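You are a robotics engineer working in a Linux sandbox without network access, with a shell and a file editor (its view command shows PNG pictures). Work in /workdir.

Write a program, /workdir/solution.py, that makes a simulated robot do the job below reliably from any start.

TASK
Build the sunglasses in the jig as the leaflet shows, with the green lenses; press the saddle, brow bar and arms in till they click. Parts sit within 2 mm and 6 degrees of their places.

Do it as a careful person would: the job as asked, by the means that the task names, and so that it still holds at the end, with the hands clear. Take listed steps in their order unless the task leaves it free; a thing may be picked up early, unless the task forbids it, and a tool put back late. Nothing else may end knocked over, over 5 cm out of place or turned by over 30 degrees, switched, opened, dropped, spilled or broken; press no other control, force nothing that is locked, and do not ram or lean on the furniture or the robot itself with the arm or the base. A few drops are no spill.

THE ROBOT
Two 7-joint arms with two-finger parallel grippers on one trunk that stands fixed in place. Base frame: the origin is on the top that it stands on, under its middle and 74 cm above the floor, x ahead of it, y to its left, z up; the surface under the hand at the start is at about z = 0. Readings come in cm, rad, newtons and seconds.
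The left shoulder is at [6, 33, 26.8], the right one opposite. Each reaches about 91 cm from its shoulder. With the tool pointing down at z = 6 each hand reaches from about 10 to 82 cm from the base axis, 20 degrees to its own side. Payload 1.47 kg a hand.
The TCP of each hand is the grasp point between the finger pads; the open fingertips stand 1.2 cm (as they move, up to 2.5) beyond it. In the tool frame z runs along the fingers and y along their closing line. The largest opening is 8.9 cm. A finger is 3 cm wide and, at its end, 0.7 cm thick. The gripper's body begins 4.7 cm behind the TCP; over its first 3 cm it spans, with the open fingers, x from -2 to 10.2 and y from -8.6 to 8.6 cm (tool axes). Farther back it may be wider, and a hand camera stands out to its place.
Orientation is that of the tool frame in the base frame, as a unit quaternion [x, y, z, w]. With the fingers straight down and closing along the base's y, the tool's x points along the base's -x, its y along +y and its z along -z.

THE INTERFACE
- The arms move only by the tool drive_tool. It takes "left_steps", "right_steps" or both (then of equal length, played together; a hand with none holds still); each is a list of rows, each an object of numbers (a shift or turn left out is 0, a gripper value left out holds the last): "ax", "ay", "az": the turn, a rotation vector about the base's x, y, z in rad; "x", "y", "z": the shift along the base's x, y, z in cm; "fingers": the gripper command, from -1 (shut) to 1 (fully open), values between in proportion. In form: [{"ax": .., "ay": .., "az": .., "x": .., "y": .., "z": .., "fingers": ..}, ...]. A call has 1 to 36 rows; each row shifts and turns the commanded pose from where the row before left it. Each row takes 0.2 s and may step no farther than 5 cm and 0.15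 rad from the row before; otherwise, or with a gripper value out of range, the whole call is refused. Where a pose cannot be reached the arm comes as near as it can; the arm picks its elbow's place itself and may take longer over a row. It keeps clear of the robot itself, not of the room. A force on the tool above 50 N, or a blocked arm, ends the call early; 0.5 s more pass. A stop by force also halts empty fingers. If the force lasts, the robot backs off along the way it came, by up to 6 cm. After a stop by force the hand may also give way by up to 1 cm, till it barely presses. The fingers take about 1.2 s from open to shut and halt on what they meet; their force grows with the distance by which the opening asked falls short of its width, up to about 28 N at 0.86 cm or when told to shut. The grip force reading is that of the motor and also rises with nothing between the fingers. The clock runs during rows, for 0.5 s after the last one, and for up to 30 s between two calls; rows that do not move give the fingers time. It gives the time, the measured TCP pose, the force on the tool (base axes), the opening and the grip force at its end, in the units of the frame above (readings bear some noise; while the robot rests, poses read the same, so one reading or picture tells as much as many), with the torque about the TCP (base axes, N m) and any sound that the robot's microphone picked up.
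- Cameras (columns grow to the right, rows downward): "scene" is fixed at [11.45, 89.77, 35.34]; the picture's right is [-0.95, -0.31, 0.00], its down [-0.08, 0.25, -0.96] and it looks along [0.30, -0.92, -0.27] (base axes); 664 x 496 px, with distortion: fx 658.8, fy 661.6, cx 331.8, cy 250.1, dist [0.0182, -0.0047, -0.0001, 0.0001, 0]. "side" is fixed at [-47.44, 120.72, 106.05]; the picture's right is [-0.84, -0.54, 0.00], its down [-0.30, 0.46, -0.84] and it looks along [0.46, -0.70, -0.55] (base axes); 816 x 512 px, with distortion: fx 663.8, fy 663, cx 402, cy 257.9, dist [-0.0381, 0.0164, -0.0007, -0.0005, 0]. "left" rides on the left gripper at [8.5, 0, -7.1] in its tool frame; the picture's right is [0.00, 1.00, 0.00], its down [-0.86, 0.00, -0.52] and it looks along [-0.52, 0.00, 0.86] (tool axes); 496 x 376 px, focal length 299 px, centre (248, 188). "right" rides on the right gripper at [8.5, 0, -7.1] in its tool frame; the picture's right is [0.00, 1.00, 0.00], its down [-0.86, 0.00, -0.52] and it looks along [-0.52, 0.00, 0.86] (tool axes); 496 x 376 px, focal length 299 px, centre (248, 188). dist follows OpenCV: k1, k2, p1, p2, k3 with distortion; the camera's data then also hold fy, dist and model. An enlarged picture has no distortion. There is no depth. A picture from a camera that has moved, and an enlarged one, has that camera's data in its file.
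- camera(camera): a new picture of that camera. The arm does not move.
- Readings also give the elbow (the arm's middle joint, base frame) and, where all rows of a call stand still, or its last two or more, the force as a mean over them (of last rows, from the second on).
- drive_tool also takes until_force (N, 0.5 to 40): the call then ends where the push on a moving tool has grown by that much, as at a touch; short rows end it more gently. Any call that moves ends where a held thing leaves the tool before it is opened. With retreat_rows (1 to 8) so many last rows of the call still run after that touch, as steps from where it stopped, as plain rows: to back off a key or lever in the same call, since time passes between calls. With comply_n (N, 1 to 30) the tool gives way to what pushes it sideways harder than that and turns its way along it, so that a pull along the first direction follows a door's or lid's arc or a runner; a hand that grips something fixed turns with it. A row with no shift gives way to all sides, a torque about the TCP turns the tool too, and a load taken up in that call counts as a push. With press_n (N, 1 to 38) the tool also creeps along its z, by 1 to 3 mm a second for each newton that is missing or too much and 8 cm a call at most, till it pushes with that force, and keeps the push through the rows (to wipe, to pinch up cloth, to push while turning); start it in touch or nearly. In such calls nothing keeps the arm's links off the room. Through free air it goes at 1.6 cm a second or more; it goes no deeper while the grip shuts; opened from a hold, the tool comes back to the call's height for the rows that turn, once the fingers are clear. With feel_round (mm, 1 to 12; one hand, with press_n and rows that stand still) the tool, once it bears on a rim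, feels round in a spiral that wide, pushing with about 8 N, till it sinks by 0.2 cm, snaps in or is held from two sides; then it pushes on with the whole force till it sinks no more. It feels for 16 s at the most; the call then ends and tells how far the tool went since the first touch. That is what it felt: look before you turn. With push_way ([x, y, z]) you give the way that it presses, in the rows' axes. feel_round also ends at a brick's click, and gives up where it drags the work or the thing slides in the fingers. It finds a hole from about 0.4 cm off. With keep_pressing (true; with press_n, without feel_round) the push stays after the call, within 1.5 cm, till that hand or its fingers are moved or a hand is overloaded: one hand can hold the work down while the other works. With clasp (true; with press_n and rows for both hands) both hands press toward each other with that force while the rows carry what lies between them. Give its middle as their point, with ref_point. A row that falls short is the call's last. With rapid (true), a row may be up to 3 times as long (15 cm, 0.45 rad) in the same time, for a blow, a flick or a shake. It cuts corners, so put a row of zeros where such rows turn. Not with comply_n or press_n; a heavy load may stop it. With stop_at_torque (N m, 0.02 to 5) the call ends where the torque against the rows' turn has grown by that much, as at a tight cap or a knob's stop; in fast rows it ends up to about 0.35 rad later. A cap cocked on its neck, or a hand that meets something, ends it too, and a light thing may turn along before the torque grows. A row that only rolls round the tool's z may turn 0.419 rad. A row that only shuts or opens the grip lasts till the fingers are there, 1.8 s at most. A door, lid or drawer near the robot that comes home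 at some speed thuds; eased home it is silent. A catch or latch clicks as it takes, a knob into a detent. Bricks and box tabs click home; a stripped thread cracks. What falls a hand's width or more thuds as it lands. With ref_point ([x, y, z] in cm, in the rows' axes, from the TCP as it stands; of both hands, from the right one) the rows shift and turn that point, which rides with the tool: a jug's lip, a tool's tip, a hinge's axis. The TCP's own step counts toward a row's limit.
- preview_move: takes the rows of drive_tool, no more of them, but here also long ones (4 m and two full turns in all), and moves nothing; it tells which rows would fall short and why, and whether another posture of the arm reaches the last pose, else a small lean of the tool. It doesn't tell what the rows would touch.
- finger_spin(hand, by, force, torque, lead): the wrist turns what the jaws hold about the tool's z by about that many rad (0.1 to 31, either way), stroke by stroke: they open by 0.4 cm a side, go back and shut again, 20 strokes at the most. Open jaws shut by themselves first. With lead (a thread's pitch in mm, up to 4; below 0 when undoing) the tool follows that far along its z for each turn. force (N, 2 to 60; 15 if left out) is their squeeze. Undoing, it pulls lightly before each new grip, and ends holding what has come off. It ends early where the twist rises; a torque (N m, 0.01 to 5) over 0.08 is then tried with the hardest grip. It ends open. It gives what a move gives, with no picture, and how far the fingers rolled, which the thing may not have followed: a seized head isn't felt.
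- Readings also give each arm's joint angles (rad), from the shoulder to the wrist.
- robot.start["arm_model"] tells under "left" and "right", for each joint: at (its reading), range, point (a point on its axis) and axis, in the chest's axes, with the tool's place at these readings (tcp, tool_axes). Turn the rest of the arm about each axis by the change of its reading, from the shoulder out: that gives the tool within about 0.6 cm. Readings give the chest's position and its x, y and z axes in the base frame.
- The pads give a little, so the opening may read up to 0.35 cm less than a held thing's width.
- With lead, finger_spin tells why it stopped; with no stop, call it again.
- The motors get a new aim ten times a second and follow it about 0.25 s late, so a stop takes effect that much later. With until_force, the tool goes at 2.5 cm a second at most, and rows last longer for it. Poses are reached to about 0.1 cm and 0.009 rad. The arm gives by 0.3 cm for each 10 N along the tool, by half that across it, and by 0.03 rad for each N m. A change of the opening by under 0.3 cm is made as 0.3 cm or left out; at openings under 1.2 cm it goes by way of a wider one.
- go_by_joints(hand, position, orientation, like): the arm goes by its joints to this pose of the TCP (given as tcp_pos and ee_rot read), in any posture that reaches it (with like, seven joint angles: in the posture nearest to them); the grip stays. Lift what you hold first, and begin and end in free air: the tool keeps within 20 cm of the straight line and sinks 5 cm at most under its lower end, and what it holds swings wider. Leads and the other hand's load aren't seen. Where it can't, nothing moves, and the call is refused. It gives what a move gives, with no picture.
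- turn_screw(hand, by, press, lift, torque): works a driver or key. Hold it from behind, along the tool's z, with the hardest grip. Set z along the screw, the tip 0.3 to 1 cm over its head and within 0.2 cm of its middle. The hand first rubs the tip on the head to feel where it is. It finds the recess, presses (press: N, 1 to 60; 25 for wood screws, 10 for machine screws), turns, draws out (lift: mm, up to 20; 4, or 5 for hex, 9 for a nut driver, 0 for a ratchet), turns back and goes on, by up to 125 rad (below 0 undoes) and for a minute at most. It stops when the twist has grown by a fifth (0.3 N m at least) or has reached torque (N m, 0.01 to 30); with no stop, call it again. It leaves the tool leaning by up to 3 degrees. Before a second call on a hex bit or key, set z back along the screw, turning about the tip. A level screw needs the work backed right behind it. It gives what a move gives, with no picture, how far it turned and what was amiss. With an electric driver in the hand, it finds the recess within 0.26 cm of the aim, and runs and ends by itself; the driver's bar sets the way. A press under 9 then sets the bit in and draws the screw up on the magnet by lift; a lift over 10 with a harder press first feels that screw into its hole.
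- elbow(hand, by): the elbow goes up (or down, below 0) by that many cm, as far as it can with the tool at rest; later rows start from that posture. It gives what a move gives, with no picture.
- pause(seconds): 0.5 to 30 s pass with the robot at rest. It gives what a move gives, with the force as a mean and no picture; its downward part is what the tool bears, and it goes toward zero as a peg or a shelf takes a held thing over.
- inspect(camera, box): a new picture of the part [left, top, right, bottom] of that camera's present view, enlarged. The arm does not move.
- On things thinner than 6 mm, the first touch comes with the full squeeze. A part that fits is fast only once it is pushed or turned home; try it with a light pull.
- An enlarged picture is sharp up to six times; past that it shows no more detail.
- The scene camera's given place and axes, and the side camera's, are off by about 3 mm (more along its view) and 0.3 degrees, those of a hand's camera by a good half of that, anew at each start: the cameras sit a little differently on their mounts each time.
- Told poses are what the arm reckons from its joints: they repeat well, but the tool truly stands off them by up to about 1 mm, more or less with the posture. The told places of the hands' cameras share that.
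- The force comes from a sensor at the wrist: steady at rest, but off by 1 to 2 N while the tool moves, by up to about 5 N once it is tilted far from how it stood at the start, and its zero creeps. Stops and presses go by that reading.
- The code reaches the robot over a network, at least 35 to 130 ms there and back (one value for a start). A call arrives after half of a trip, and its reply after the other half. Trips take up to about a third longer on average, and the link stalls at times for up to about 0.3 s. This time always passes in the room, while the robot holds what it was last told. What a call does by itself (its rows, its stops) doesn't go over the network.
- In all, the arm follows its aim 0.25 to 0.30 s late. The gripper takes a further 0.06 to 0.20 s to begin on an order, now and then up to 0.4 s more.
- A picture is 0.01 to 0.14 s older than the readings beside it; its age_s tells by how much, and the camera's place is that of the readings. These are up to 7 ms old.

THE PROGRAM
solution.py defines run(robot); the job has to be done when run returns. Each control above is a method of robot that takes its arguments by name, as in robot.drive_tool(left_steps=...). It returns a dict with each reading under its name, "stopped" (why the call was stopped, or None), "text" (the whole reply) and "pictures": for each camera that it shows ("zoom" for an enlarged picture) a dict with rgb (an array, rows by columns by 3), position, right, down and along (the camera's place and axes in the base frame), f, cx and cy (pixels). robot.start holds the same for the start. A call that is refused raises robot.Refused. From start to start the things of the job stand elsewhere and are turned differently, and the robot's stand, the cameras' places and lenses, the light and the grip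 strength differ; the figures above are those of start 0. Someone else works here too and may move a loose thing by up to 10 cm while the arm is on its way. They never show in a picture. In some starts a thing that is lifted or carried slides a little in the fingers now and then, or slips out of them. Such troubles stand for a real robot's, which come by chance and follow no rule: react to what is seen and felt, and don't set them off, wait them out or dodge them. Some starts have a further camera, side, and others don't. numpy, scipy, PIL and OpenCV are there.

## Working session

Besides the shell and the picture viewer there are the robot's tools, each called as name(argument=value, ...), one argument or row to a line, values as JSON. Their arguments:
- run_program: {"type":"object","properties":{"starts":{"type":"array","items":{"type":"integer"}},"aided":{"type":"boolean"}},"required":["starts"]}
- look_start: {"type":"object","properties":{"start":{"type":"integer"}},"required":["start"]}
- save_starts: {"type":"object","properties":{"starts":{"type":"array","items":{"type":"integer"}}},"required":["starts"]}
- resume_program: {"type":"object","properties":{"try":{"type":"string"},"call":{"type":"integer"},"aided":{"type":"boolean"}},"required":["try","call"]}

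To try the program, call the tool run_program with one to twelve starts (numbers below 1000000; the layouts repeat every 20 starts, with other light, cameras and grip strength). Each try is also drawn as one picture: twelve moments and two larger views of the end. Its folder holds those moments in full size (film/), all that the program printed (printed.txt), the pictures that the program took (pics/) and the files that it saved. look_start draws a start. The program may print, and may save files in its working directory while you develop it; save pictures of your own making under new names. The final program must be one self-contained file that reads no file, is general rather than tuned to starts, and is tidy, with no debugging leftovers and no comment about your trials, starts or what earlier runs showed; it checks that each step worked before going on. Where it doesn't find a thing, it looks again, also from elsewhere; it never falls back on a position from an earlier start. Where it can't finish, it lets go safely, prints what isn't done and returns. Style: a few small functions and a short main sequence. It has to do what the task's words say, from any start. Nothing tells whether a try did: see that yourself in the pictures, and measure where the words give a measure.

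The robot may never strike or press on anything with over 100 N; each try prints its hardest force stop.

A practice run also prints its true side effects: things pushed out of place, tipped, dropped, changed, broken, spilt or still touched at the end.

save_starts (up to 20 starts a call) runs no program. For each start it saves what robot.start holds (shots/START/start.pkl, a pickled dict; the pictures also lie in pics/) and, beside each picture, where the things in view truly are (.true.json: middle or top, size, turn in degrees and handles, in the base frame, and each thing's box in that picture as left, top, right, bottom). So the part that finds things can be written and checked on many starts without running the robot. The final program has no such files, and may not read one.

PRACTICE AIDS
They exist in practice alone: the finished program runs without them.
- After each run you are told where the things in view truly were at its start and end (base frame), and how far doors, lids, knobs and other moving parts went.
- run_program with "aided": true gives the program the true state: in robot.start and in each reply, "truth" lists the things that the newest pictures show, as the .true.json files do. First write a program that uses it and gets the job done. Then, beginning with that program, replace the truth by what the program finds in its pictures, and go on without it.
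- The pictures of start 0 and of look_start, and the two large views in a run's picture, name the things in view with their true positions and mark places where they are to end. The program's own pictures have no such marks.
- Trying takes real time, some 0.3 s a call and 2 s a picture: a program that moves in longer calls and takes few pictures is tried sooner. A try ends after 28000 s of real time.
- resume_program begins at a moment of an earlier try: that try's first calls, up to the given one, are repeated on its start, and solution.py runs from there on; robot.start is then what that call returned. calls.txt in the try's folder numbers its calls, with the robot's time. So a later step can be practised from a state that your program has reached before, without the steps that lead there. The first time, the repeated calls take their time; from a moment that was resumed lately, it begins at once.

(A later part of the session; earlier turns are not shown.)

resume_program(
  try="036_start101",
  call=269,
)

```text
start 101: the program ran to its end; ended at 445 s after 27 calls; force stops 0; side effects: none; picture: runs/038_start101/film.png
truly, at the start (base frame, cm): frame front middle [31.7, 36.1, 3.1], turned -54.0 degrees; green lens middle [24.4, -18.5, 3.4], turned -97.0 degrees; green lens middle [35.9, -19.8, 3.4], turned -97.0 degrees; nose saddle middle [43.5, 34.8, 1.5], turned -19.0 degrees; brow bar middle [37.7, 26.4, 2.9], turned -100.0 degrees; temple arm middle [31.8, -29.6, 3.2], turned -97.0 degrees; temple arm middle [31.1, -35.7, 3.2], turned -97.0 degrees; yellow lens middle [41.6, -20.5, 3.4], turned -97.0 degrees; left sunglasses parts board middle [37.2, 26.5, 2.1], turned -100.0 degrees; yellow lens middle [30.1, -19.1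, 3.4], turned -97.0 degrees; sunglasses leaflet middle [63.0, 11.0, 13.3], turned -89.0 degrees; right sunglasses parts board middle [32.2, -27.6, 2.1], turned -97.0 degrees; frame jig middle [35.9, 0.5, 2.9], turned -90.0 degrees
truly, at the end (base frame, cm): frame front middle [30.4, 0.6, 3.7], turned -90.0 degrees; green lens middle [29.9, -2.9, 4.1], turned -90.0 degrees; green lens middle [29.8, 4.0, 4.1], turned 90.0 degrees; nose saddle middle [30.2, 0.6, 4.2], turned -88.0 degrees; brow bar middle [29.9, 0.6, 5.9], turned -90.0 degrees; temple arm middle [31.7, -29.6, 3.2], turned -96.0 degrees; temple arm middle [54.8, -21.9, 0.2], turned -58.0 degrees; yellow lens middle [41.5, -20.4, 3.4], turned -96.0 degrees; yellow lens middle [30.0, -19.1, 3.4], turned -96.0 degrees; right sunglasses parts board middle [32.1, -27.6, 2.1], turned -96.0 degrees; frame jig middle [35.9, 0.5, 2.9], turned -90.0 degrees; sunglasses leaflet middle [63.0, 11.0, 13.3], turned -89.0 degrees; left sunglasses parts board middle [37.2, 26.5, 2.1], turned -100.0 degrees
OK  False [ 51.92 -17.25  25.97] [-0.36 -0.38  0.57  2.57 -1.25 -0.01  1.58] [-1.01 -0.64  1.05  2.39 -1.78 -0.41  2.29]
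NO  False [ 56.39 -32.43  31.84] [-0.7  -0.46  0.66  2.48 -1.28  0.15  1.95] it found no way there; nothing moved
NO  False [ 49.91 -13.83  24.71] [ 0.16 -0.31  0.28  2.54 -0.78  0.33  1.29] it found no way there; nothing moved
OK  False [ 57.68 -26.59  36.97] [-0.71 -0.44  0.67  2.6  -0.5  -0.39  1.95] [-0.92 -0.5   0.78  2.55 -0.8  -0.45  2.27]
NO  False [ 38.6  -26.4   21.48] [ 0.2  -0.44  0.    2.5   0.    1.1   1.95] it found no way there; nothing moved
OK  True [ 52.42 -20.58  27.99] [-0.71 -0.44  0.67  2.6  -1.25 -0.39  1.95] [-0.64 -0.42  0.61  2.6  -1.23 -0.36  1.92]
NO  True [ 53.36 -25.11  26.39] [-0.71 -0.44  0.67  2.6  -1.25 -0.2   1.95] it found no way there; nothing moved
NO  True [ 53.55 -29.88  25.3 ] [-0.71 -0.44  0.67  2.6  -1.25 -0.01  1.95] it found no way there; nothing moved
OK  True [ 52.55 -33.92  24.04] [-0.71 -0.44  0.67  2.6  -1.5   0.15  1.95] [-0.73 -0.45  0.69  2.6  -1.5   0.13  1.95]
OK  True [ 42.78 -11.04  21.91] [-0.36 -0.38  0.57  2.57 -1.84 -0.39  1.58] [-0.38 -0.38  0.58  2.57 -1.84 -0.4   1.58]
  405/  21 #1  >> drive_tool {} heard: thud [ 46.6  -21.96  21.06] [-1.  -1.  -0.3]
dropped
OK  True [ 51.92 -17.25  25.97] [-0.36 -0.38  0.57  2.57 -1.25 -0.01  1.58] [-0.38 -0.38  0.59  2.57 -1.24 -0.02  1.57]
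OK  True [ 56.39 -32.43  31.84] [-0.7  -0.46  0.66  2.48 -1.28  0.15  1.95] [-0.69 -0.46  0.66  2.48 -1.27  0.16  1.94]
OK  True [ 49.91 -13.83  24.71] [ 0.16 -0.31  0.28  2.54 -0.78  0.33  1.29] [ 0.12 -0.32  0.32  2.54 -0.74  0.32  1.26]
OK  True [ 57.68 -26.59  36.97] [-0.71 -0.44  0.67  2.6  -0.5  -0.39  1.95] [-0.69 -0.44  0.66  2.6  -0.46 -0.38  1.92]
OK  True [ 38.6  -26.4   21.48] [ 0.2  -0.44  0.    2.5   0.    1.1   1.95] [ 0.16 -0.44  0.04  2.5   0.02  1.1   1.94]
```

```bash
cd /workdir && wc -l src/*.py && cat src/a_geometry.py src/b_parts.py src/c_fit.py
```

```text
  191 src/a_geometry.py
  103 src/b_parts.py
  164 src/c_fit.py
   69 src/d_arm.py
  117 src/e_hand.py
  207 src/f_route.py
  116 src/g_find.py
  188 src/h_grasp.py
  164 src/i_look.py
  228 src/j_steps.py
 1547 total
import collections
import contextlib
import functools
import itertools
import re

import cv2
import numpy as np
from scipy.spatial.transform import Rotation

SIDES = (1, -1)


# ---------------------------------------------------------------- poses (4 x 4, cm)

def shift(x=0.0, y=0.0, z=0.0):
    T = np.eye(4)
    T[:3, 3] = x, y, z
    return T


def turn(axis, degrees):
    T = np.eye(4)
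    T[:3, :3] = Rotation.from_euler(axis, degrees, degrees=True).as_matrix()
    return T


def from_twist(v):
    """The pose (or poses) with that shift and rotation vector."""
    v = np.asarray(v, float)
    T = np.tile(np.eye(4), (*v.shape[:-1], 1, 1))
    T[..., :3, 3], T[..., :3, :3] = v[..., :3], Rotation.from_rotvec(v[..., 3:]).as_matrix()
    return T


def to_twist(T):
    return np.r_[T[:3, 3], Rotation.from_matrix(T[:3, :3]).as_rotvec()]


def inv(T):
    out = np.eye(4)
    out[:3, :3] = T[:3, :3].T
    out[:3, 3] = -T[:3, :3].T @ T[:3, 3]
    return out


def apply(T, points):
    moved = np.asarray(points, float) @ np.swapaxes(T[..., :3, :3], -1, -2)
    return moved + (T[:3, 3] if T.ndim == 2 else T[:, None, :3, 3])


def grid(*axes):
    return np.stack(np.meshgrid(*axes, indexing="ij"), -1).reshape(-1, len(axes))


def ramp(x, low, high):
    return np.clip((x - low) / (high - low), 0, 1)


def spread(points, count):
    """That many of the points, far apart from each other."""
    chosen, far = [], np.full(len(points), np.inf)
    for _ in range(min(count, len(points))):
        chosen.append(points[far.argmax()])
        far = np.minimum(far, np.linalg.norm(points - chosen[-1], axis=1))
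    return np.array(chosen)


def unit(v):
    return v / (np.linalg.norm(v, axis=-1, keepdims=True) + 1e-12)


def cross2(a, b):
    return a[..., 0] * b[..., 1] - a[..., 1] * b[..., 0]


# ---------------------------------------------------------------- solids

class Prism:
    """An outline in the x-z plane, drawn out from y0 to y1, with bevelled edges."""

    def __init__(self, outline, y0, y1, bevel=0.0):
        a = np.array(outline, float)
        self.a = a if cross2(a, np.roll(a, -1, 0)).sum() > 0 else a[::-1]
        self.d = np.roll(self.a, -1, 0) - self.a
        self.y0, self.y1, self.bevel = min(y0, y1), max(y0, y1), bevel
        self.low = np.insert(a.min(0), 1, self.y0)
        self.high = np.insert(a.max(0), 1, self.y1)
        self.corners = np.r_[np.insert(a, 1, y0, 1), np.insert(a, 1, y1, 1)]

    def covers(self, q):
        """Which of the x-z points lie within the outline."""
        r = q[:, None] - self.a
        spans = (r[..., 1] < 0) != (r[..., 1] < self.d[:, 1])
        return (spans & ((cross2(self.d, r) > 0) == (self.d[:, 1] > 0))).sum(1) % 2 == 1

    def distance(self, p):
        """The points' distances from the surface, below zero within it."""
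        q = p[:, ::2]
        r = q[:, None] - self.a
        t = np.clip((r * self.d).sum(2) / (self.d ** 2).sum(1), 0, 1)
        flat = np.linalg.norm(r - t[..., None] * self.d, axis=2).min(1) * np.where(self.covers(q), -1, 1)
        deep = np.maximum(self.y0 - p[:, 1], p[:, 1] - self.y1)
        return np.hypot(np.maximum(flat, 0), np.maximum(deep, 0)) + np.minimum(np.maximum(flat, deep), 0)

    def hides(self, p, eye):
        """Which of the points the prism hides from the eye."""
        ray = eye - p + 1e-9
        t0, t1 = (self.low - p) / ray, (self.high - p) / ray
        enter = np.maximum(np.minimum(t0, t1).max(1), 0)
        leave = np.minimum(np.maximum(t0, t1).min(1), 1)
        hit = enter < leave
        if hit.any():
            q = (p + (enter[:, None] + 1e-6) * ray)[hit, ::2]
            way = ((leave - enter)[:, None] * ray)[hit, None, ::2]
            r = self.a - q[:, None]
            det = cross2(way, self.d) + 1e-12
            s, t = cross2(r, self.d) / det, cross2(r, way) / det
            hit[hit] = self.covers(q) | ((s > 0) & (s < 1) & (t >= 0) & (t <= 1)).any(1)
        return hit

    def edges(self):
        """Each convex edge: its two ends and the normals of the faces that meet in it."""
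        normals = unit(np.c_[self.d[:, 1], 0 * self.d[:, 0], -self.d[:, 0]])
        for i, ((x, z), (dx, dz)) in enumerate(zip(self.a, self.d)):
            for y, side in (self.y0, -1), (self.y1, 1):
                yield (x, y, z), (x + dx, y, z + dz), normals[i], (0, side, 0)
            if cross2(self.d[i - 1], self.d[i]) > 0:
                yield (x, self.y0, z), (x, self.y1, z), normals[i - 1], normals[i]


def box(x0, x1, y0, y1, z0, z1, bevel=0.0):
    return Prism([(x0, z0), (x1, z0), (x1, z1), (x0, z1)], y0, y1, bevel)


def mirrored(half):
    return half + [(-x, z) for x, z in half[::-1] if x]


class Shape:
    """A solid made of prisms, with points along its edges and along the lines drawn on it."""

    def __init__(self, prisms, spacing, colour=None, lines=()):
        self.prisms, self.colour = prisms, colour
        rows = [(*edge, prism.bevel) for prism in prisms for edge in prism.edges()]
        rows += [(a, b, normal, normal, 0.0) for a, b, normal in lines]
        samples = []
        for a, b, n1, n2, bevel in rows:
            a, way = np.array(a, float), np.subtract(b, a)
            count = max(1, round(np.linalg.norm(way) / spacing))
            samples += [np.r_[a + way * (k + 0.5) / count, unit(way), n1, n2, bevel] for k in range(count)]
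        s = np.array(samples)
        p, n1, n2 = s[:, :3], s[:, 6:9], s[:, 9:12]
        drawn = (n1 * n2).sum(1) > 0.99999
        bare = (self.distance(p + 0.02 * n1 - 0.012 * n2) > 0) & (self.distance(p + 0.02 * n2 - 0.012 * n1) > 0)
        s, self.drawn = s[bare | drawn], drawn[bare | drawn]
        self.points, self.tangents, self.n1, self.n2, self.bevel = s[:, :3], s[:, 3:6], s[:, 6:9], s[:, 9:12], s[:, 12]
        self.low, self.high = self.points.min(0), self.points.max(0)
        self.middle = (self.low + self.high) / 2
        self.radius = np.linalg.norm(self.points - self.middle, axis=1).max()
        self.sweep = np.array([np.linalg.norm(np.delete(self.points - self.middle, i, 1), axis=1).max() for i in range(3)])
        ways = grid(*[(-1, 0, 1)] * 3) / (self.high - self.low)
        self.hull = self.points[np.unique((self.points @ ways.T).argmax(0))]

    def distance(self, p):
        return np.min([prism.distance(p) for prism in self.prisms], axis=0)

    def gap(self, p, limit):
        """The least distance of the points from the solid, up to the limit."""
        for prism in self.prisms:
            near = ((p > prism.low - abs(limit)) & (p < prism.high + abs(limit))).all(1)
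            limit = prism.distance(p[near]).min(initial=limit)
        return limit

    def hides(self, p, eye):
        return np.any([prism.hides(p, eye) for prism in self.prisms], axis=0)

    def outline(self, eye):
        """The edge points that face the eye: places, tangents, outward directions, and which are contours."""
        sight = unit(eye - self.points)
        f1, f2 = (sight * self.n1).sum(1), (sight * self.n2).sum(1)
        contour = (f1 > 0) != (f2 > 0)
        sharp = (self.n1 * self.n2).sum(1) < 0.6
        crease = (np.minimum(f1, f2) > 0.15) & (self.drawn | sharp)
        out = unit(np.cross(self.tangents, sight))
        out *= np.sign((out * (self.n1 + self.n2)).sum(1) + 1e-9)[:, None]
        first = (out * self.n1).sum(1) < (out * self.n2).sum(1)
        inset = np.where(contour[:, None], np.where(first[:, None], self.n1, self.n2), (self.n1 + self.n2) / 2)
        points = self.points - (self.bevel * sharp)[:, None] * inset
        use = (contour | crease) & (np.abs((sight * self.tangents).sum(1)) < 0.95)
        return points[use], self.points[use] + 0.015 * (self.n1 + self.n2)[use], self.tangents[use], out[use], contour[use]


# ---------------------------------------------------------------- the things of the job
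# In the jig, a thing's x runs to the robot's right, its y away from the robot and its z up.

def socket(x0, x1, y0, y1, z):
    corners = [(x0, y0, z), (x1, y0, z), (x1, y1, z), (x0, y1, z)]
    return [(corners[i - 1], corners[i], (0, 0, 1)) for i in range(4)]


def jig_shape():
    prisms = [box(-10, 10, -8.48, 8.48, 0.2, 1.3)]
    for s in 1, -1:
        prisms += [box(s * 6.6, s * 8.03, -7, -3.95, 1.3, 4.52), box(s * 7.34, s * 8.03, -7, -3.95, 4.52, 4.84),
                   box(s * 6.6, s * 7.34, -7, -6.39, 4.52, 4.84), box(s * 6.6, s * 7.34, -4.56, -3.95, 4.52, 4.84),
                   box(s * 2.2, s * 4.6, -7, -6.39, 1.3, 2.32), box(s * 2.2, s * 4.6, -5.61, -5, 1.3, 2.32),
                   box(s * 6.1, s * 7.6, 1.6, 2.4, 1.3, 5.8, 0.03)]
    return Shape(prisms, 0.3)


def board_shape(holders):
    return Shape([box(-12.5, 12.5, -12.5, 12.5, 0, 1.2)] + [box(*sides, 1.2, top) for *sides, top in holders], 0.3)


def front_shape():
    notch = [(0, 3.41), (0.49, 3.41), (0.49, 3.8)]
    opening = [(1.15, 3.8), (1.17, 3.2), (1.26, 2.55), (1.49, 1.91), (1.72, 1.32), (1.92, 1.0), (2.31, 0.79), (2.9, 0.64),
               (3.6, 0.61), (4.41, 0.67), (5.04, 0.93), (5.32, 1.29), (5.52, 1.99), (5.69, 2.7), (5.7, 3.8)]
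    groove = [(0.92, 3.8), (0.94, 3.17), (1.04, 2.49), (1.5, 1.2), (1.77, 0.82), (2.23, 0.57), (2.87, 0.41), (3.6, 0.38),
              (4.47, 0.45), (5.18, 0.75), (5.53, 1.19), (5.92, 2.67), (5.93, 3.8)]
    outside = [(7.3, 3.8), (7.3, 2.7), (6.42, 2.7), (6.27, 2.51), (5.87, 1.06), (5.67, 0.67), (5.29, 0.35), (4.6, 0.08),
               (3.6, 0), (2.5, 0.07), (1.84, 0.32), (1.39, 0.65), (1.09, 1.27), (0.66, 2.52), (0.52, 2.7), (0, 2.7)]
    face = mirrored(notch + opening + outside)
    prisms = [Prism(face, -0.345, -0.13, 0.03), Prism(face, 0.13, 0.345, 0.03), Prism(mirrored(notch + groove + outside), -0.13, 0.13)]
    lines = socket(-0.23, 0.23, -0.13, 0.13, 3.41)
    for s in 1, -1:
        prisms.append(box(s * 6.4, s * 7.3, 0.345, 1.4, 2.72, 3.79, 0.03))
        lines += socket(s * 6.57, s * 7.03, -0.13, 0.13, 3.8) + socket(s * 6.67, s * 7.03, 0.6, 1.15, 3.79)
    return Shape(prisms, 0.15, "orange", lines)


def lens_shape():
    """Its nose side, which is cut away more, lies toward -x."""
    outline = [(-2.32, 3.79), (-2.48, 3.63), (-2.47, 2.95), (-2.34, 2.0), (-1.77, 0.57), (-1.56, 0.37), (-0.91, 0.07), (-0.56, 0),
               (0.69, 0), (1.0, 0.04), (1.79, 0.36), (1.97, 0.58), (2.1, 0.85), (2.43, 2.05), (2.48, 2.35), (2.48, 3.63), (2.32, 3.79)]
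    return Shape([Prism(outline, -0.11, 0.11, 0.04)], 0.12, "green")


def saddle_shape():
    body = [(0.45, 0.385), (0.54, -0.5), (1.29, -2.0), (1.2, -2.3), (0.955, -2.235), (0.25, -0.895), (0, -0.79)]
    return Shape([Prism(mirrored(body), 0.39, 0.91, 0.03), box(-0.45, 0.45, -0.34, 0.39, 0, 0.385, 0.03),
                  box(-0.2, 0.2, -0.11, 0.11, -0.44, 0)], 0.08, "orange")


def brow_shape():
    half = [(0, 0.82), (1.6, 1.01), (3.4, 1.16), (4.7, 1.16), (6.2, 1.1), (7.3, 0.99), (7.3, 0)]
    pegs = [box(s * 6.6, s * 7.0, -0.11, 0.11, -0.65, 0) for s in (1, -1)]
    return Shape([Prism(mirrored(half), -0.35, 0.35, 0.03)] + pegs, 0.12, "black")


def temple_shape():
    """Its own x runs from the peg to the ear piece."""
    side = [(-0.45, 0), (2.48, 0), (4.99, 0.27), (8.9, 0.27), (10.38, -0.17), (12.69, -1.85), (13.25, -1.5), (13.12, -1.29),
            (10.86, 0.31), (9.07, 0.82), (-0.45, 0.97)]
    return Shape([Prism(side, -0.22, 0.22, 0.04), box(-0.25, 0.25, -0.155, 0.155, -0.62, 0)], 0.12, "black")


def finger_reach(width):
    """How far the fingertips stand beyond the TCP at this opening."""
    return np.sqrt(5.47 ** 2 - (width / 2 - 0.935) ** 2) - 3.03


def finger_prisms(width):
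    tip, prisms = finger_reach(width), []
    for s in 1, -1:
        for half, end, corner, inner, outer in (1.5, tip - 0.1, 0.3, 0, 0.1), (1.6, tip, 0.35, 0.1, 0.65), (0.85, tip - 0.8, 0.6, 0.65, 1.32):
            rounded = [(half, tip - 3.9), (half, end - corner), (half - 0.3 * corner, end - 0.3 * corner), (half - corner, end)]
            prisms.append(Prism(mirrored(rounded), s * (width / 2 + inner), s * (width / 2 + outer)))
    return prisms


def palm_prisms(width):
    """The hand behind the fingers: knuckles and body, without the camera."""
    root, y = finger_reach(width) - 3.9, width / 2
    knuckles = [box(-1.45, 1.45, s * (y + 0.1), s * (y + 1.8), -5, root) for s in (1, -1)]
    links = [box(-0.8, 0.8, s * y, s * (5 + 0.8 * y), -10.5, root - 1.6) for s in (1, -1)]
    return knuckles + links + [Prism([(-2.1, -4.7), (2.6, -4.7), (3.8, -15), (-3.8, -15)], -5.3, 5.3), box(-6, -3.5, -1.7, 1.7, -12.5, -8)]


@functools.lru_cache
def hand_shape(width, camera=True):
    bracket = Prism([(3.5, -13), (11, -10.5), (11, -6.3), (7, -6.3), (3.5, -11.5)], -1.8, 1.8)
    return Shape(finger_prisms(width) + palm_prisms(width) + [bracket] * camera, 0.3)


LEAFLET = Shape([Prism([(0, 0), (19.3, 0), (19.3, 26.5)], -21, 21)], 1.0)
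CAMERA = shift(8.53, -0.07, -7.07) @ turn("y", -31.23) @ turn("z", 90)
DOWN = turn("y", 180)
JIG, FRONT, LENS, SADDLE, BROW, TEMPLE = jig_shape(), front_shape(), lens_shape(), saddle_shape(), brow_shape(), temple_shape()
LEFT_BOARD = board_shape([(-0.7, 0.7, 8.1, 8.8, 4.1)] + [(s * 3.8, s * 5.2, -0.5, 1.4, 3.0) for s in (1, -1)]
                         + [(s * 2.4, s * 4.45, y, y + 0.6, 2.1) for s in (1, -1) for y in (-8.55, -7.15)])
RIGHT_BOARD = board_shape([(-11.1, -5.3, y - 0.7, y + 0.7, 2.3) for y in (-8.85, -3.05, 2.75, 8.55)]
                          + [(x - 0.85, x + 0.85, y, y + 1, top) for x in (2, 8.2) for y, top in ((-5.4, 4.1), (1.2, 4.2))])


# ---------------------------------------------------------------- fitting shapes to pictures

class Body:
    """A pose, with the shape that stands there and how far (cm, rad) a fit may take it from the first guess."""

    def __init__(self, shape, T, give=None):
        self.shape, self.T, self.guess = shape, T, T
        self.give = None if give is None else np.array(give, float)


class View:
    """A picture with its camera, corrected by the mount's error and by the arm's own."""

    def __init__(self, picture, mount, hands=()):
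        self.rgb, self.f, self.hands = picture["rgb"], picture["f"], hands
        self.centre = np.array([picture["cx"], picture["cy"]]) - 0.5
        self.told = shift(*picture["position"])
        axes = np.array([picture["right"], picture["down"], picture["along"]]).T
        self.told[:3, :3] = Rotation.from_matrix(axes).as_matrix()
        self.mount, self.slop = mount, Body(None, np.eye(4), [0.05] * 3 + [0.002] * 3)
        self.tones = cv2.GaussianBlur(np.sqrt(self.rgb.astype(np.float32) + 8), (0, 0), 0.8)

    @property
    def T(self):
        return self.told @ self.mount.T @ self.slop.T

    def project(self, points):
        q = apply(inv(self.T), points)
        return q[..., :2] / np.maximum(q[..., 2:], 0.1) * self.f + self.centre

    def inside(self, uv, margin=3):
        return (uv >= margin).all(-1) & (uv < np.array(self.rgb.shape[1::-1]) - margin).all(-1)

    def rays(self, uv):
        return unit(np.c_[(np.atleast_2d(uv) - self.centre) / self.f, np.ones(np.size(uv) // 2)]) @ self.T[:3, :3].T

    def on_level(self, uv, z):
        """Where the pixels' rays come to that height."""
        rays, eye = self.rays(uv), self.T[:3, 3]
        return eye + rays * (z - eye[2]) / np.minimum(rays[:, 2:], -1e-3)

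    def scale(self, point):
        """Pixels per cm at the point."""
        return self.f / np.linalg.norm(point - self.T[:3, 3])

    def covered(self, bodies, grow=3):
        """The pixels that the bodies may take up."""
        mask = np.zeros(self.rgb.shape[:2], np.uint8)
        for body in bodies:
            for prism in body.shape.prisms:
                corners = apply(body.T, prism.corners)
                if apply(inv(self.T), corners)[:, 2].min() > 0.5:
                    cv2.fillConvexPoly(mask, cv2.convexHull(self.project(corners).astype(np.int32)), 1)
        return cv2.dilate(mask, np.ones((2 * grow + 1,) * 2, np.uint8)) > 0

    def colours(self):
        """For each colour of the job, how well each pixel matches it, from 0 to 1."""
        r, g, b = np.log(cv2.GaussianBlur(self.rgb.astype(np.float32), (0, 0), 1) + 6).transpose(2, 0, 1)
        red, green = r - g, 2 * g - r - b
        return {"orange": ramp(red - 0.12 * np.maximum(5 - g, 0), 0.26, 0.38),
                "green": ramp(green, 0.36, 0.5) * ramp(red, 0.2, 0.1) * ramp(r, 5.0, 4.7),
                "black": ramp(np.maximum(r, g), 4.7, 4.3) * ramp(green, 0.3, 0.18) * ramp(red, 0.35, 0.22) * ramp(red, -0.05, 0.01),
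                "mat": ramp(green, 0.08, 0.15) * ramp(red, 0.06, 0.0)}

    def lookup(self, image, points):
        """The image's values where the points (two axes of them) show, and 0 outside the picture."""
        uv = self.project(points)
        return sample(image.astype(np.float32), uv) * self.inside(uv, 0)


def sample(image, uv):
    return cv2.remap(image, uv.astype(np.float32), None, cv2.INTER_LINEAR, borderMode=cv2.BORDER_REPLICATE)


def hidden(points, eye, bodies):
    """Which of the points the bodies hide from the eye."""
    out = np.zeros(len(points), bool)
    for body in bodies:
        out |= body.shape.hides(apply(inv(body.T), points), apply(inv(body.T), eye))
    return out


class Sighting:
    """The visible edge points of a body in a view, with the picture's edge strength across each."""

    def __init__(self, view, body, scene, reach):
        self.view, self.body = view, body
        eye = view.T[:3, 3]
        points, probes, tangents, out, contour = body.shape.outline(apply(inv(body.T), eye))
        seen = view.inside(view.project(apply(body.T, points)))
        seen[seen] = ~hidden(apply(body.T, probes[seen]), eye, (*scene, *view.hands))
        self.points, self.contour = points[seen], contour[seen]
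        if len(self.points) == 0:
            return
        self.uv = view.project(apply(body.T, self.points))
        along = unit(view.project(apply(body.T, self.points + 0.01 * tangents[seen])) - self.uv)
        self.normal = along[:, ::-1] * [1, -1]
        outward = view.project(apply(body.T, self.points + 0.01 * out[seen])) - self.uv
        self.normal *= np.sign((self.normal * outward).sum(1) + 1e-12)[:, None]
        self.scale = view.scale(apply(body.T, self.points.mean(0)))
        span = int(2.5 * reach * self.scale) + 5
        self.steps = np.arange(-span, span + 1.0)
        line = self.uv[:, None] + self.steps[:, None] * self.normal[:, None]
        side = min(2.0, 0.03 * self.scale) * along[:, None]
        tones = sum(sample(view.tones, line + k * side) for k in (-1, 0, 1)) / 3
        slope = np.linalg.norm(np.gradient(tones, axis=1), axis=2)
        peak = slope >= 0.7 * cv2.dilate(slope, np.ones((1, 7), np.uint8))
        self.strength = np.where(peak, slope ** 2 / (slope + 0.4), 0) * np.clip(slope / 0.12 - 0.5, 0, 1)
        if body.shape.colour:
            within = sample(view.colours[body.shape.colour], line - max(2.0, 0.05 * self.scale) * self.normal[:, None])
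            self.strength *= np.where(self.contour[:, None], 0.2 + 0.8 * within, 1)

    def pull(self, reach):
        """How far (pixels) each point lies from the picture's edge, how much that counts, and its gradient in space."""
        camera = apply(inv(self.view.T) @ self.body.T, self.points)
        now = ((camera[:, :2] / camera[:, 2:] * self.view.f + self.view.centre - self.uv) * self.normal).sum(1)
        width = max(reach * self.scale, 1.0)
        off = self.steps - now[:, None]
        votes = self.strength * np.exp(-0.5 * (off / width) ** 2)
        total = votes.sum(1) + 1e-9
        weight = total / (total + 0.15) * np.where(self.contour, 1.0, 0.5)
        slope = np.c_[self.normal, -(self.normal * camera[:, :2]).sum(1) / camera[:, 2]] * self.view.f / camera[:, 2:]
        return (votes * off).sum(1) / total, weight, slope, camera


def fit(views, bodies, blockers=(), reaches=(0.2, 0.1, 0.05, 0.025), cameras=()):
    """Move the bodies and camera corrections that have some give till the edges lie on those in the pictures."""
    free = [b for b in (*bodies, *cameras) if b.give is not None]
    column = {id(b): slice(6 * i, 6 * i + 6) for i, b in enumerate(free)}
    for reach in reaches:
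        sightings = [Sighting(v, b, (*bodies, *blockers), reach) for v in views for b in bodies]
        sightings = [s for s in sightings if len(s.points)]
        for _ in range(6):
            H = np.diag(np.concatenate([b.give ** -2.0 for b in free]))
            g = -H @ np.concatenate([to_twist(inv(b.guess) @ b.T) for b in free])
            for s in sightings:
                gap, weight, slope, camera = s.pull(reach)
                local = slope @ (inv(s.view.T) @ s.body.T)[:3, :3]
                J = np.zeros((len(gap), len(g)))
                if id(s.body) in column:
                    J[:, column[id(s.body)]] = np.c_[local, np.cross(s.points, local)]
                for correction in s.view.mount, s.view.slop:
                    if id(correction) in column:
                        J[:, column[id(correction)]] = -np.c_[slope, np.cross(camera, slope)]
                weight = weight / (2.0 + reach * s.scale) ** 2
                H += J.T @ (J * weight[:, None])
                g += J.T @ (gap * weight)
            step = np.linalg.solve(H, g)
            for b in free:
                b.T = b.T @ from_twist(step[column[id(b)]])
    return sightings


def support(sightings, body, choose=min):
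    """The share of the body's contour that lies on edges in the pictures, in the view where it is least or greatest."""
    shares = []
    for s in sightings:
        if s.body is body and s.contour.sum() > 15:
            gap, weight, _, _ = s.pull(0.03)
            shares.append((weight / (1 + (gap / max(0.025 * s.scale, 1)) ** 2))[s.contour].mean())
    return choose(shares, default=0.0)
```

```bash
cd /workdir && cat src/d_arm.py src/e_hand.py src/f_route.py
```

```text
# ---------------------------------------------------------------- the arm's joints

class Chain:
    """The arm's kinematics, for many postures at once."""

    def __init__(self, model, chest):
        self.at, self.range = np.array(model["at"]), np.array(model["range"])
        self.points, self.axes = np.array(model["point"]) + chest, unit(np.array(model["axis"]))
        self.tool = shift(*(model["tcp"] + chest))
        self.tool[:3, :3] = Rotation.from_matrix(np.array(model["tool_axes"]).T).as_matrix()
        self.skew = np.cross(np.eye(3), self.axes[:, None])

    def forward(self, q):
        """Tool poses, and a point on each joint's axis with that axis."""
        q = np.atleast_2d(q) - self.at
        R, p = np.tile(np.eye(3), (len(q), 1, 1)), np.zeros((len(q), 3))
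        points, axes = [], []
        for angle, point, axis, K in zip(q.T[..., None, None], self.points, self.axes, self.skew):
            points.append(R @ point + p)
            axes.append(R @ axis)
            R = R @ (np.eye(3) + np.sin(angle) * K + (1 - np.cos(angle)) * K @ K)
            p = points[-1] - R @ point
        T = np.tile(np.eye(4), (len(q), 1, 1))
        T[:, :3, :3], T[:, :3, 3] = R, p
        return T @ self.tool, np.stack(points, 1), np.stack(axes, 1)

    def solve(self, goal, q, rounds=25):
        """The postures nearest to q that reach the goal, and which of them are good."""
        q = np.array(np.atleast_2d(q), float)
        for _ in range(rounds):
            T, points, axes = self.forward(q)
            error = np.c_[(goal[:3, 3] - T[:, :3, 3]) / 30,
                          Rotation.from_matrix(goal[:3, :3] @ T[:, :3, :3].transpose(0, 2, 1)).as_rotvec()]
            if np.abs(error).max() < 1e-3:
                break
            J = np.concatenate([np.cross(axes, T[:, None, :3, 3] - points) / 30, axes], 2)
            step = (J @ np.linalg.solve(J.transpose(0, 2, 1) @ J + 0.002 * np.eye(6), error[..., None]))[..., 0]
            q += step / np.maximum(1, np.abs(step).max(1, keepdims=True) / 0.6)
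        q = (q - self.range.mean(1) + np.pi) % (2 * np.pi) + self.range.mean(1) - np.pi
        return q, (np.abs(error).max(1) < 3e-3) & (self.slack(q) > 0.08)

    def slack(self, q):
        return np.minimum(q - self.range[:, 0], self.range[:, 1] - q).min(1)

    def postures(self, goal):
        """A spread of elbow-up postures that reach the goal."""
        wrist = goal[:3, 3] - 25 * goal[:3, 2] - self.points[0]
        heading = np.arctan2(wrist[1], wrist[0]) * self.axes[0, 2]
        seeds = np.array([[heading - swing, lean, swing, 2.2, roll, 1.0 if abs(roll) < 2 else -0.7, 0]
                          for swing in (-1.2, -0.6, 0, 0.6, 1.2) for lean in (-0.7, 0.3) for roll in (-2.5, -1.2, 0, 1.2, 2.5)])
        T, _, axes = self.forward(seeds)
        seeds[:, 6] = np.arctan2((np.cross(T[:, :3, 0], goal[:3, 0]) * axes[:, 6]).sum(1), T[:, :3, 0] @ goal[:3, 0])
        q, good = self.solve(goal, seeds)
        return q[good]

    def spheres(self, q):
        """Tool poses, and balls round the links from the upper arm to the flange: centres and radii."""
        T, points, axes = self.forward(q)
        shoulder, upper, elbow, wrist, flange = (points[:, i] for i in (1, 2, 3, 4, 6))
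        bend = wrist + axes[:, 4] * ((elbow - wrist) * axes[:, 4]).sum(1, keepdims=True)
        outward = -self.axes[0, 2] * axes
        balls = [(shoulder - 7 * outward[:, 1], 6.5), (0.65 * shoulder + 0.35 * upper - 5 * outward[:, 1], 6),
                 (0.35 * shoulder + 0.65 * upper, 5.5), (0.5 * upper + 0.5 * elbow, 7), (elbow + 7.5 * outward[:, 3], 5.5),
                 (0.85 * bend + 0.15 * wrist + 5 * outward[:, 3], 5.5), (0.6 * bend + 0.4 * wrist, 5), (0.4 * bend + 0.6 * wrist, 5),
                 (0.2 * bend + 0.8 * wrist + 4 * outward[:, 5], 5), (wrist + 5.5 * outward[:, 5], 5), (wrist, 5.5),
                 (flange - 9 * T[:, :3, 2], 5.8), (flange - 3 * T[:, :3, 2], 5), (flange + 3 * T[:, :3, 2], 5.5)]
        return T, np.stack([centre for centre, _ in balls], 1), np.array([radius for _, radius in balls])


# ---------------------------------------------------------------- the hands

WIDE_OPEN = 8.87


class Trouble(Exception):
    """A step did not work out."""


class Hand:
    """One arm with its gripper and camera."""

    def __init__(self, cell, side):
        self.cell, self.side, self.sign = cell, side, 1 if side == "left" else -1
        self.chain = Chain(cell.now["arm_model"][side], np.array(cell.now["chest position"]))
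        self.mount = Body(None, np.eye(4), [0.2] * 3 + [0.003] * 3)
        self.aim, self.idle_force, self.shunned = self.T, 0.0, []

    @property
    def T(self):
        T = shift(*self.cell.now[self.side + "_tcp_pos"])
        T[:3, :3] = Rotation.from_quat(self.cell.now[self.side + "_ee_rot"]).as_matrix()
        return T

    @property
    def joints(self):
        return np.array(self.cell.now[self.side + "_joint angles"])

    @property
    def width(self):
        return self.cell.now[self.side + "_width"]

    @property
    def other(self):
        return self.cell.hands[self.side == "left"]

    @property
    def part(self):
        return next((part for part in self.cell.parts if part.base is self), None)

    def check_hold(self, stopped):
        part = self.part
        if part and (self.width < 0.1 or "held thing left" in (stopped or "")):
            part.rest_on(None, part.T)
            raise Trouble(f"the {part.name} slipped out of the fingers")

    def drive(self, poses, width=None, **options):
        """One row to each pose; tells why the call stopped, if it did."""
        rows = []
        for T in poses:
            step = np.r_[T[:3, 3] - self.aim[:3, 3], to_twist(T @ inv(self.aim))[3:]]
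            rows.append(dict(zip(("x", "y", "z", "ax", "ay", "az"), map(float, step))))
            if width is not None:
                rows[-1]["fingers"] = float(np.clip(2 * width / WIDE_OPEN - 1, -1, 1))
            self.aim = T
        stopped = self.cell.act("drive_tool", **{self.side + "_steps": rows}, **options)
        if stopped or "press_n" in options:
            self.aim = self.T
        self.check_hold(stopped)
        return stopped

    def move(self, goal, step=2.0, **options):
        """Go straight to the goal, that many cm a row."""
        way, swing = goal[:3, 3] - self.aim[:3, 3], to_twist(goal @ inv(self.aim))[3:]
        count = int(np.clip(np.ceil(max(np.linalg.norm(way) / step, np.linalg.norm(swing) / 0.1)), 1, 36))
        shares = np.arange(1, count + 1)[:, None] / count
        poses = from_twist(shares * np.r_[0, 0, 0, swing]) @ self.aim
        poses[:, :3, 3] = self.aim[:3, 3] + shares * way
        return self.drive(poses, **options)

    def settle(self, goal, point):
        """Nudge the aim till a point that rides with the tool truly stands where the goal would put it, seen from above."""
        local = apply(inv(goal), point)
        for _ in range(4):
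            if np.abs(apply(self.T, local) - point)[..., :2].max() > 0.04:
                self.drive([goal @ inv(self.T) @ self.aim])

    def push(self, force, rows, **options):
        """Bear straight down where the tool stands."""
        force = float(np.clip(force + self.idle_force, 1, 38))
        self.drive([self.aim] * rows, press_n=force, push_way=[0, 0, -1], **(options or {"comply_n": 2}))

    def ease_off(self):
        self.push(1, 5)

    def grip(self, width):
        self.drive([self.aim], width)

    def jump(self, goal, q):
        quaternion = Rotation.from_matrix(goal[:3, :3]).as_quat()
        stopped = self.cell.act("go_by_joints", hand=self.side, position=goal[:3, 3].tolist(),
                                 orientation=quaternion.tolist(), like=q.tolist())
        self.aim, self.idle_force = self.T if stopped else goal, self.cell.now[self.side + "_ft_force"][2]
        self.check_hold(stopped)
        if stopped:
            raise Trouble(f"the {self.side} arm was stopped on its way: {stopped}")

    def picture(self):
        return View(self.cell.ask("camera", camera=self.side)["pictures"][self.side], self.mount, self.cell.grippers())

    def zoom(self, points, margin):
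        """An enlarged picture that takes in the points."""
        camera = apply(inv(self.T @ CAMERA @ self.mount.T), points)
        depth, size = np.maximum(camera[:, 2:], 5), np.array([248, 188])
        uv = np.clip(camera[:, :2] / depth * 299, -size, size)
        half = size * np.clip(((np.ptp(uv, axis=0) / 2 + margin * 299 / depth.min()) / size).max(), 1 / 6, 1)
        middle = size + np.clip((uv.min(0) + uv.max(0)) / 2, half - size, size - half)
        frame = [int(round(v)) for v in (*(middle - half), *(middle + half))]
        return View(self.cell.ask("inspect", camera=self.side, box=frame)["pictures"]["zoom"], self.mount, self.cell.grippers())


def viewpoint(target, distance, heading, pitch, lift=0):
    """The tool pose whose camera sees the target along this heading and pitch, lift degrees off its axis, away from the fingers."""
    eye = apply(shift(*target) @ turn("z", heading) @ turn("y", pitch), [-distance, 0, 0])
    return shift(*eye) @ turn("z", heading) @ turn("y", pitch - lift - 58.77) @ DOWN @ shift(*-CAMERA[:3, 3])


# ---------------------------------------------------------------- getting about

TRAVEL_HEIGHT = 7.3
MAST_LEAN = 0.26


def hand_balls(width, load=None):
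    """Balls (x, y, z, radius) round the hand, and round the points of its load, in the tool's axes."""
    y, tip = width / 2, finger_reach(width)
    balls = [(0, 0, -10, 5.8), (8.9, 0, -8.4, 2.8), (-4.5, 0, -10, 2.8)]
    for s in 1, -1:
        balls += [(0, s * (y + 0.3), tip - 1.4, 1.9), (0, s * (y + 1), tip - 4, 2), (0, s * (3 + 0.8 * y), -6, 2.8)]
    return np.array(balls + [(*p, 0.6) for p in (() if load is None else load)])


def present_balls(hand):
    return hand_balls(hand.width, hand.part and apply(hand.part.relative, hand.part.shape.hull))


def arm_balls(hand, q, balls):
    T, centres, radii = hand.chain.spheres(q)
    return np.concatenate([centres, apply(T, balls[:, :3])], 1), np.r_[radii, balls[:, 3]]


def above(T, balls):
    """The pose straight over T at which the hand is high enough to travel."""
    return shift(z=max(0, TRAVEL_HEIGHT + 0.4 - (apply(T, balls[:, :3])[:, 2] - balls[:, 3]).min())) @ T


def room_gap(hand, q, balls, neighbour, floor=TRAVEL_HEIGHT):
    """For each posture, what is left (cm) beyond the needed distance from the room and from the rest of the robot."""
    cell = hand.cell
    centres, radii = arm_balls(hand, q, balls)
    x, y, z = centres.transpose(2, 0, 1)
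    gaps = [y - radii - cell.right_wall - 2.5, cell.far_wall - x - radii - 2, 10 * (z - radii - floor),
            np.hypot(x + MAST_LEAN * (z - 9), y) - radii - np.where(z < 22, 9, 6)]
    if cell.leaflet:
        gaps.append(LEAFLET.distance(apply(inv(cell.leaflet.T), centres.reshape(-1, 3))).reshape(x.shape) - radii - 1.5)
    for sx, sy, sz in hand.chain.points[0], hand.other.chain.points[0]:
        gaps.append((np.linalg.norm([x - sx, y - sy, np.maximum(z - sz - 3, 0)], axis=0) - radii - 7)[:, 6:])
    if neighbour:
        apart = np.linalg.norm(centres[:, :, None] - neighbour[0][0], axis=3) - radii[:, None] - neighbour[1]
        gaps.append((apart - np.where(np.maximum(radii[:, None], neighbour[1]) > 4, 2.0, 0.5)).min(2))
    return np.min([gap.min(1) for gap in gaps], axis=0)


def other_arm(hand, sink=0):
    """The balls round the other arm, as it stands and when its hand has gone down by that much."""
    centres, radii = arm_balls(hand.other, hand.other.joints, present_balls(hand.other))
    return (np.concatenate([centres, centres[:, 9:] - [0, 0, sink]], 1), np.r_[radii, radii[9:]]) if sink else (centres, radii)


def parking(hand):
    """The pose and posture high over the hand's own side, from where its camera sees that half of the table."""
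    return lookout(hand, 30 if hand.side == "left" else -18 if hand.cell.right_wall > -57 else -25)


@functools.lru_cache
def lookout(hand, y):
    T = viewpoint([37, y, 0], 51, 15 * hand.sign, 72)
    q = hand.chain.postures(T)
    return T, q[awkwardness(hand, q, 3 * room_gap(hand, q, hand_balls(WIDE_OPEN), None) - 3).argmin()]


def parked_arm(hand):
    return arm_balls(hand, parking(hand)[1], hand_balls(WIDE_OPEN))


def awkwardness(hand, q, gap):
    near_limits, straight_wrist = np.maximum(0.4 - hand.chain.slack(q), 0), np.maximum(0.45 - np.abs(q[:, 5]), 0)
    flipped_wrist = ramp(np.abs(q[:, 4]), 1.4, 2.4) + (q[:, 5] < 0)
    shunned = sum(np.abs(q - posture).max(1) < 0.25 for posture in hand.shunned)
    return 0.3 * np.abs(q[:, 2]) + 3 * (near_limits + straight_wrist) + flipped_wrist + 2 * shunned + 0.25 * np.maximum(3 - gap, 0)


def choose_posture(hand, poses, balls, neighbour=None):
    """The cost and joints of the best posture at the first pose from which straight moves reach the later ones, or None.

    The other arm counts as parked, unless its balls are given."""
    q = later = hand.chain.postures(poses[0])
    if len(q) == 0:
        return None
    gap = room_gap(hand, q, balls, neighbour or parked_arm(hand.other))
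    cost = np.where(gap > 0, awkwardness(hand, q, gap), np.inf)
    for T in poses[1:]:
        before = later
        later, reached = hand.chain.solve(T, before)
        gap = room_gap(hand, later, balls, None, floor=-9)
        good = reached & (gap > 0) & (np.abs(later - before).max(1) < 0.9)
        cost = np.maximum(cost, np.where(good, awkwardness(hand, later, gap), np.inf))
    best = np.argmin(cost + 0.05 * np.abs(q - hand.joints).sum(1))
    return (cost[best], q[best]) if np.isfinite(cost[best]) else None


def cheapest(options, judge):
    """Options begin with a cost; judge adds to it and gives a result, or None. Returns the best total and result, or None."""
    best = None
    for cost, *option in sorted(options, key=lambda entry: entry[0]):
        if best and cost > best[0] - 0.2:
            break
        verdict = judge(*option)
        if verdict and (best is None or cost + verdict[0] < best[0]):
            best = cost + verdict[0], verdict[1]
    return best


def routes(hand, goal):
    """Lists of postures that lead freely to the goal posture, short ones first."""
    start, rng, balls, neighbour = hand.joints, np.random.default_rng(0), present_balls(hand), other_arm(hand)

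    def between(share, lift):
        q = start + share * (goal - start)
        return q + lift * (np.array([q[0], -0.5, q[2], 2.2, 0, 1.4, q[6]]) - q)

    def is_free(a, b):
        s = np.linspace(0, 1, int(8 + 12 * np.abs(b - a).max()))[:, None]
        p = hand.chain.forward(a + s * (b - a))[0][:, :3, 3]
        if np.linalg.norm(p - (p[0] + s * (p[-1] - p[0])), axis=1).max() > 16 or p[:, 2].min() < min(p[0, 2], p[-1, 2]) - 3.5:
            return False
        if hand.part and p[:, 0].max() > max(p[0, 0], p[-1, 0], 44) + 2:
            return False
        gap = room_gap(hand, a + s * (b - a), balls, neighbour)
        return gap.min() > min(0, gap[0] - 0.3) and gap[-1] > -0.3

    options = [[]] + [[between(share, lift) for share in shares] for shares in ([0.5], [0.3, 0.7], [0, 1]) for lift in (0, 0.3, 0.7)]
    for k in range(600):
        options.append([between(share, 0.8 * rng.random()) + rng.normal(0, 0.1 + k / 1200, 7) for share in np.sort(rng.random(1 + k % 3))])
    for stops in options:
        path = [start, *stops, goal]
        if all(hand.chain.slack(q[None])[0] > 0.1 for q in stops) and all(map(is_free, path, path[1:])):
            yield stops


def follow_a_route(hand, goal, q):
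    """Tells whether the robot accepted one of the routes to the goal."""
    for attempt in range(5):
        stops = next(itertools.islice(routes(hand, q), attempt, None), None)
        if stops is None:
            break
        with contextlib.suppress(hand.cell.robot.Refused):
            for stop in stops:
                hand.jump(hand.chain.forward(stop)[0][0], stop)
            hand.jump(goal, q)
            return True
    return False


def travel(hand, *poses, q=None):
    """Go through free air to the first pose, in a posture that keeps the arm clear there and at the later poses."""
    for _ in range(3):
        if q is None:
            choice = choose_posture(hand, poses, present_balls(hand), other_arm(hand))
            if choice is None:
                raise Trouble(f"the {hand.side} hand cannot reach a pose")
            q = choice[1]
        if follow_a_route(hand, poses[0], q):
            return
        hand.shunned.append(q)
        q = None
    raise Trouble(f"the {hand.side} arm found no way")


def rise(hand):
    """Go straight up to the height for travel."""
    goal = above(hand.aim, present_balls(hand))
    if goal[2, 3] > hand.aim[2, 3] + 0.3:
        hand.move(goal, 1.5)


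def park(hand):
    rise(hand)
    goal, q = parking(hand)
    if np.abs(goal - hand.aim).max() > 0.05:
        travel(hand, goal, q=q)
    if not hand.part and hand.width < WIDE_OPEN - 0.5:
        hand.grip(WIDE_OPEN)


def park_both(cell):
    try:
        park(cell.hands[0])
    except Trouble:
        park(cell.hands[1])
    for hand in cell.hands:
        park(hand)


def go_and_face(hand, points, headings, pitch, distance, blockers=(), sink=0):
    """Go where the hand's camera sees the points freely, as nearly as may be along one of the headings; returns the heading."""
    target, balls, neighbour, options = (points.min(0) + points.max(0)) / 2, present_balls(hand), other_arm(hand, sink), []
    for heading in range(0, 360, 12):
        off = np.abs((heading - np.array(headings) + 180) % 360 - 180).min()
        for steeper in (0, 12, 25) if off < 80 else ():
            T = viewpoint(target, distance, heading, pitch + steeper, 6)
            options.append((off / 35 + steeper / 20, T, heading))

    def judge(T, heading):
        choice = choose_posture(hand, [T], balls, neighbour)
        return choice and (choice[0] + 4 * hidden(points, (T @ CAMERA)[:3, 3], blockers).mean(), (T, choice[1], heading))

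    best = cheapest(options, judge)
    if best is None:
        raise Trouble(f"the {hand.side} hand has no view of a place")
    travel(hand, best[1][0], q=best[1][1])
    return best[1][2]
```

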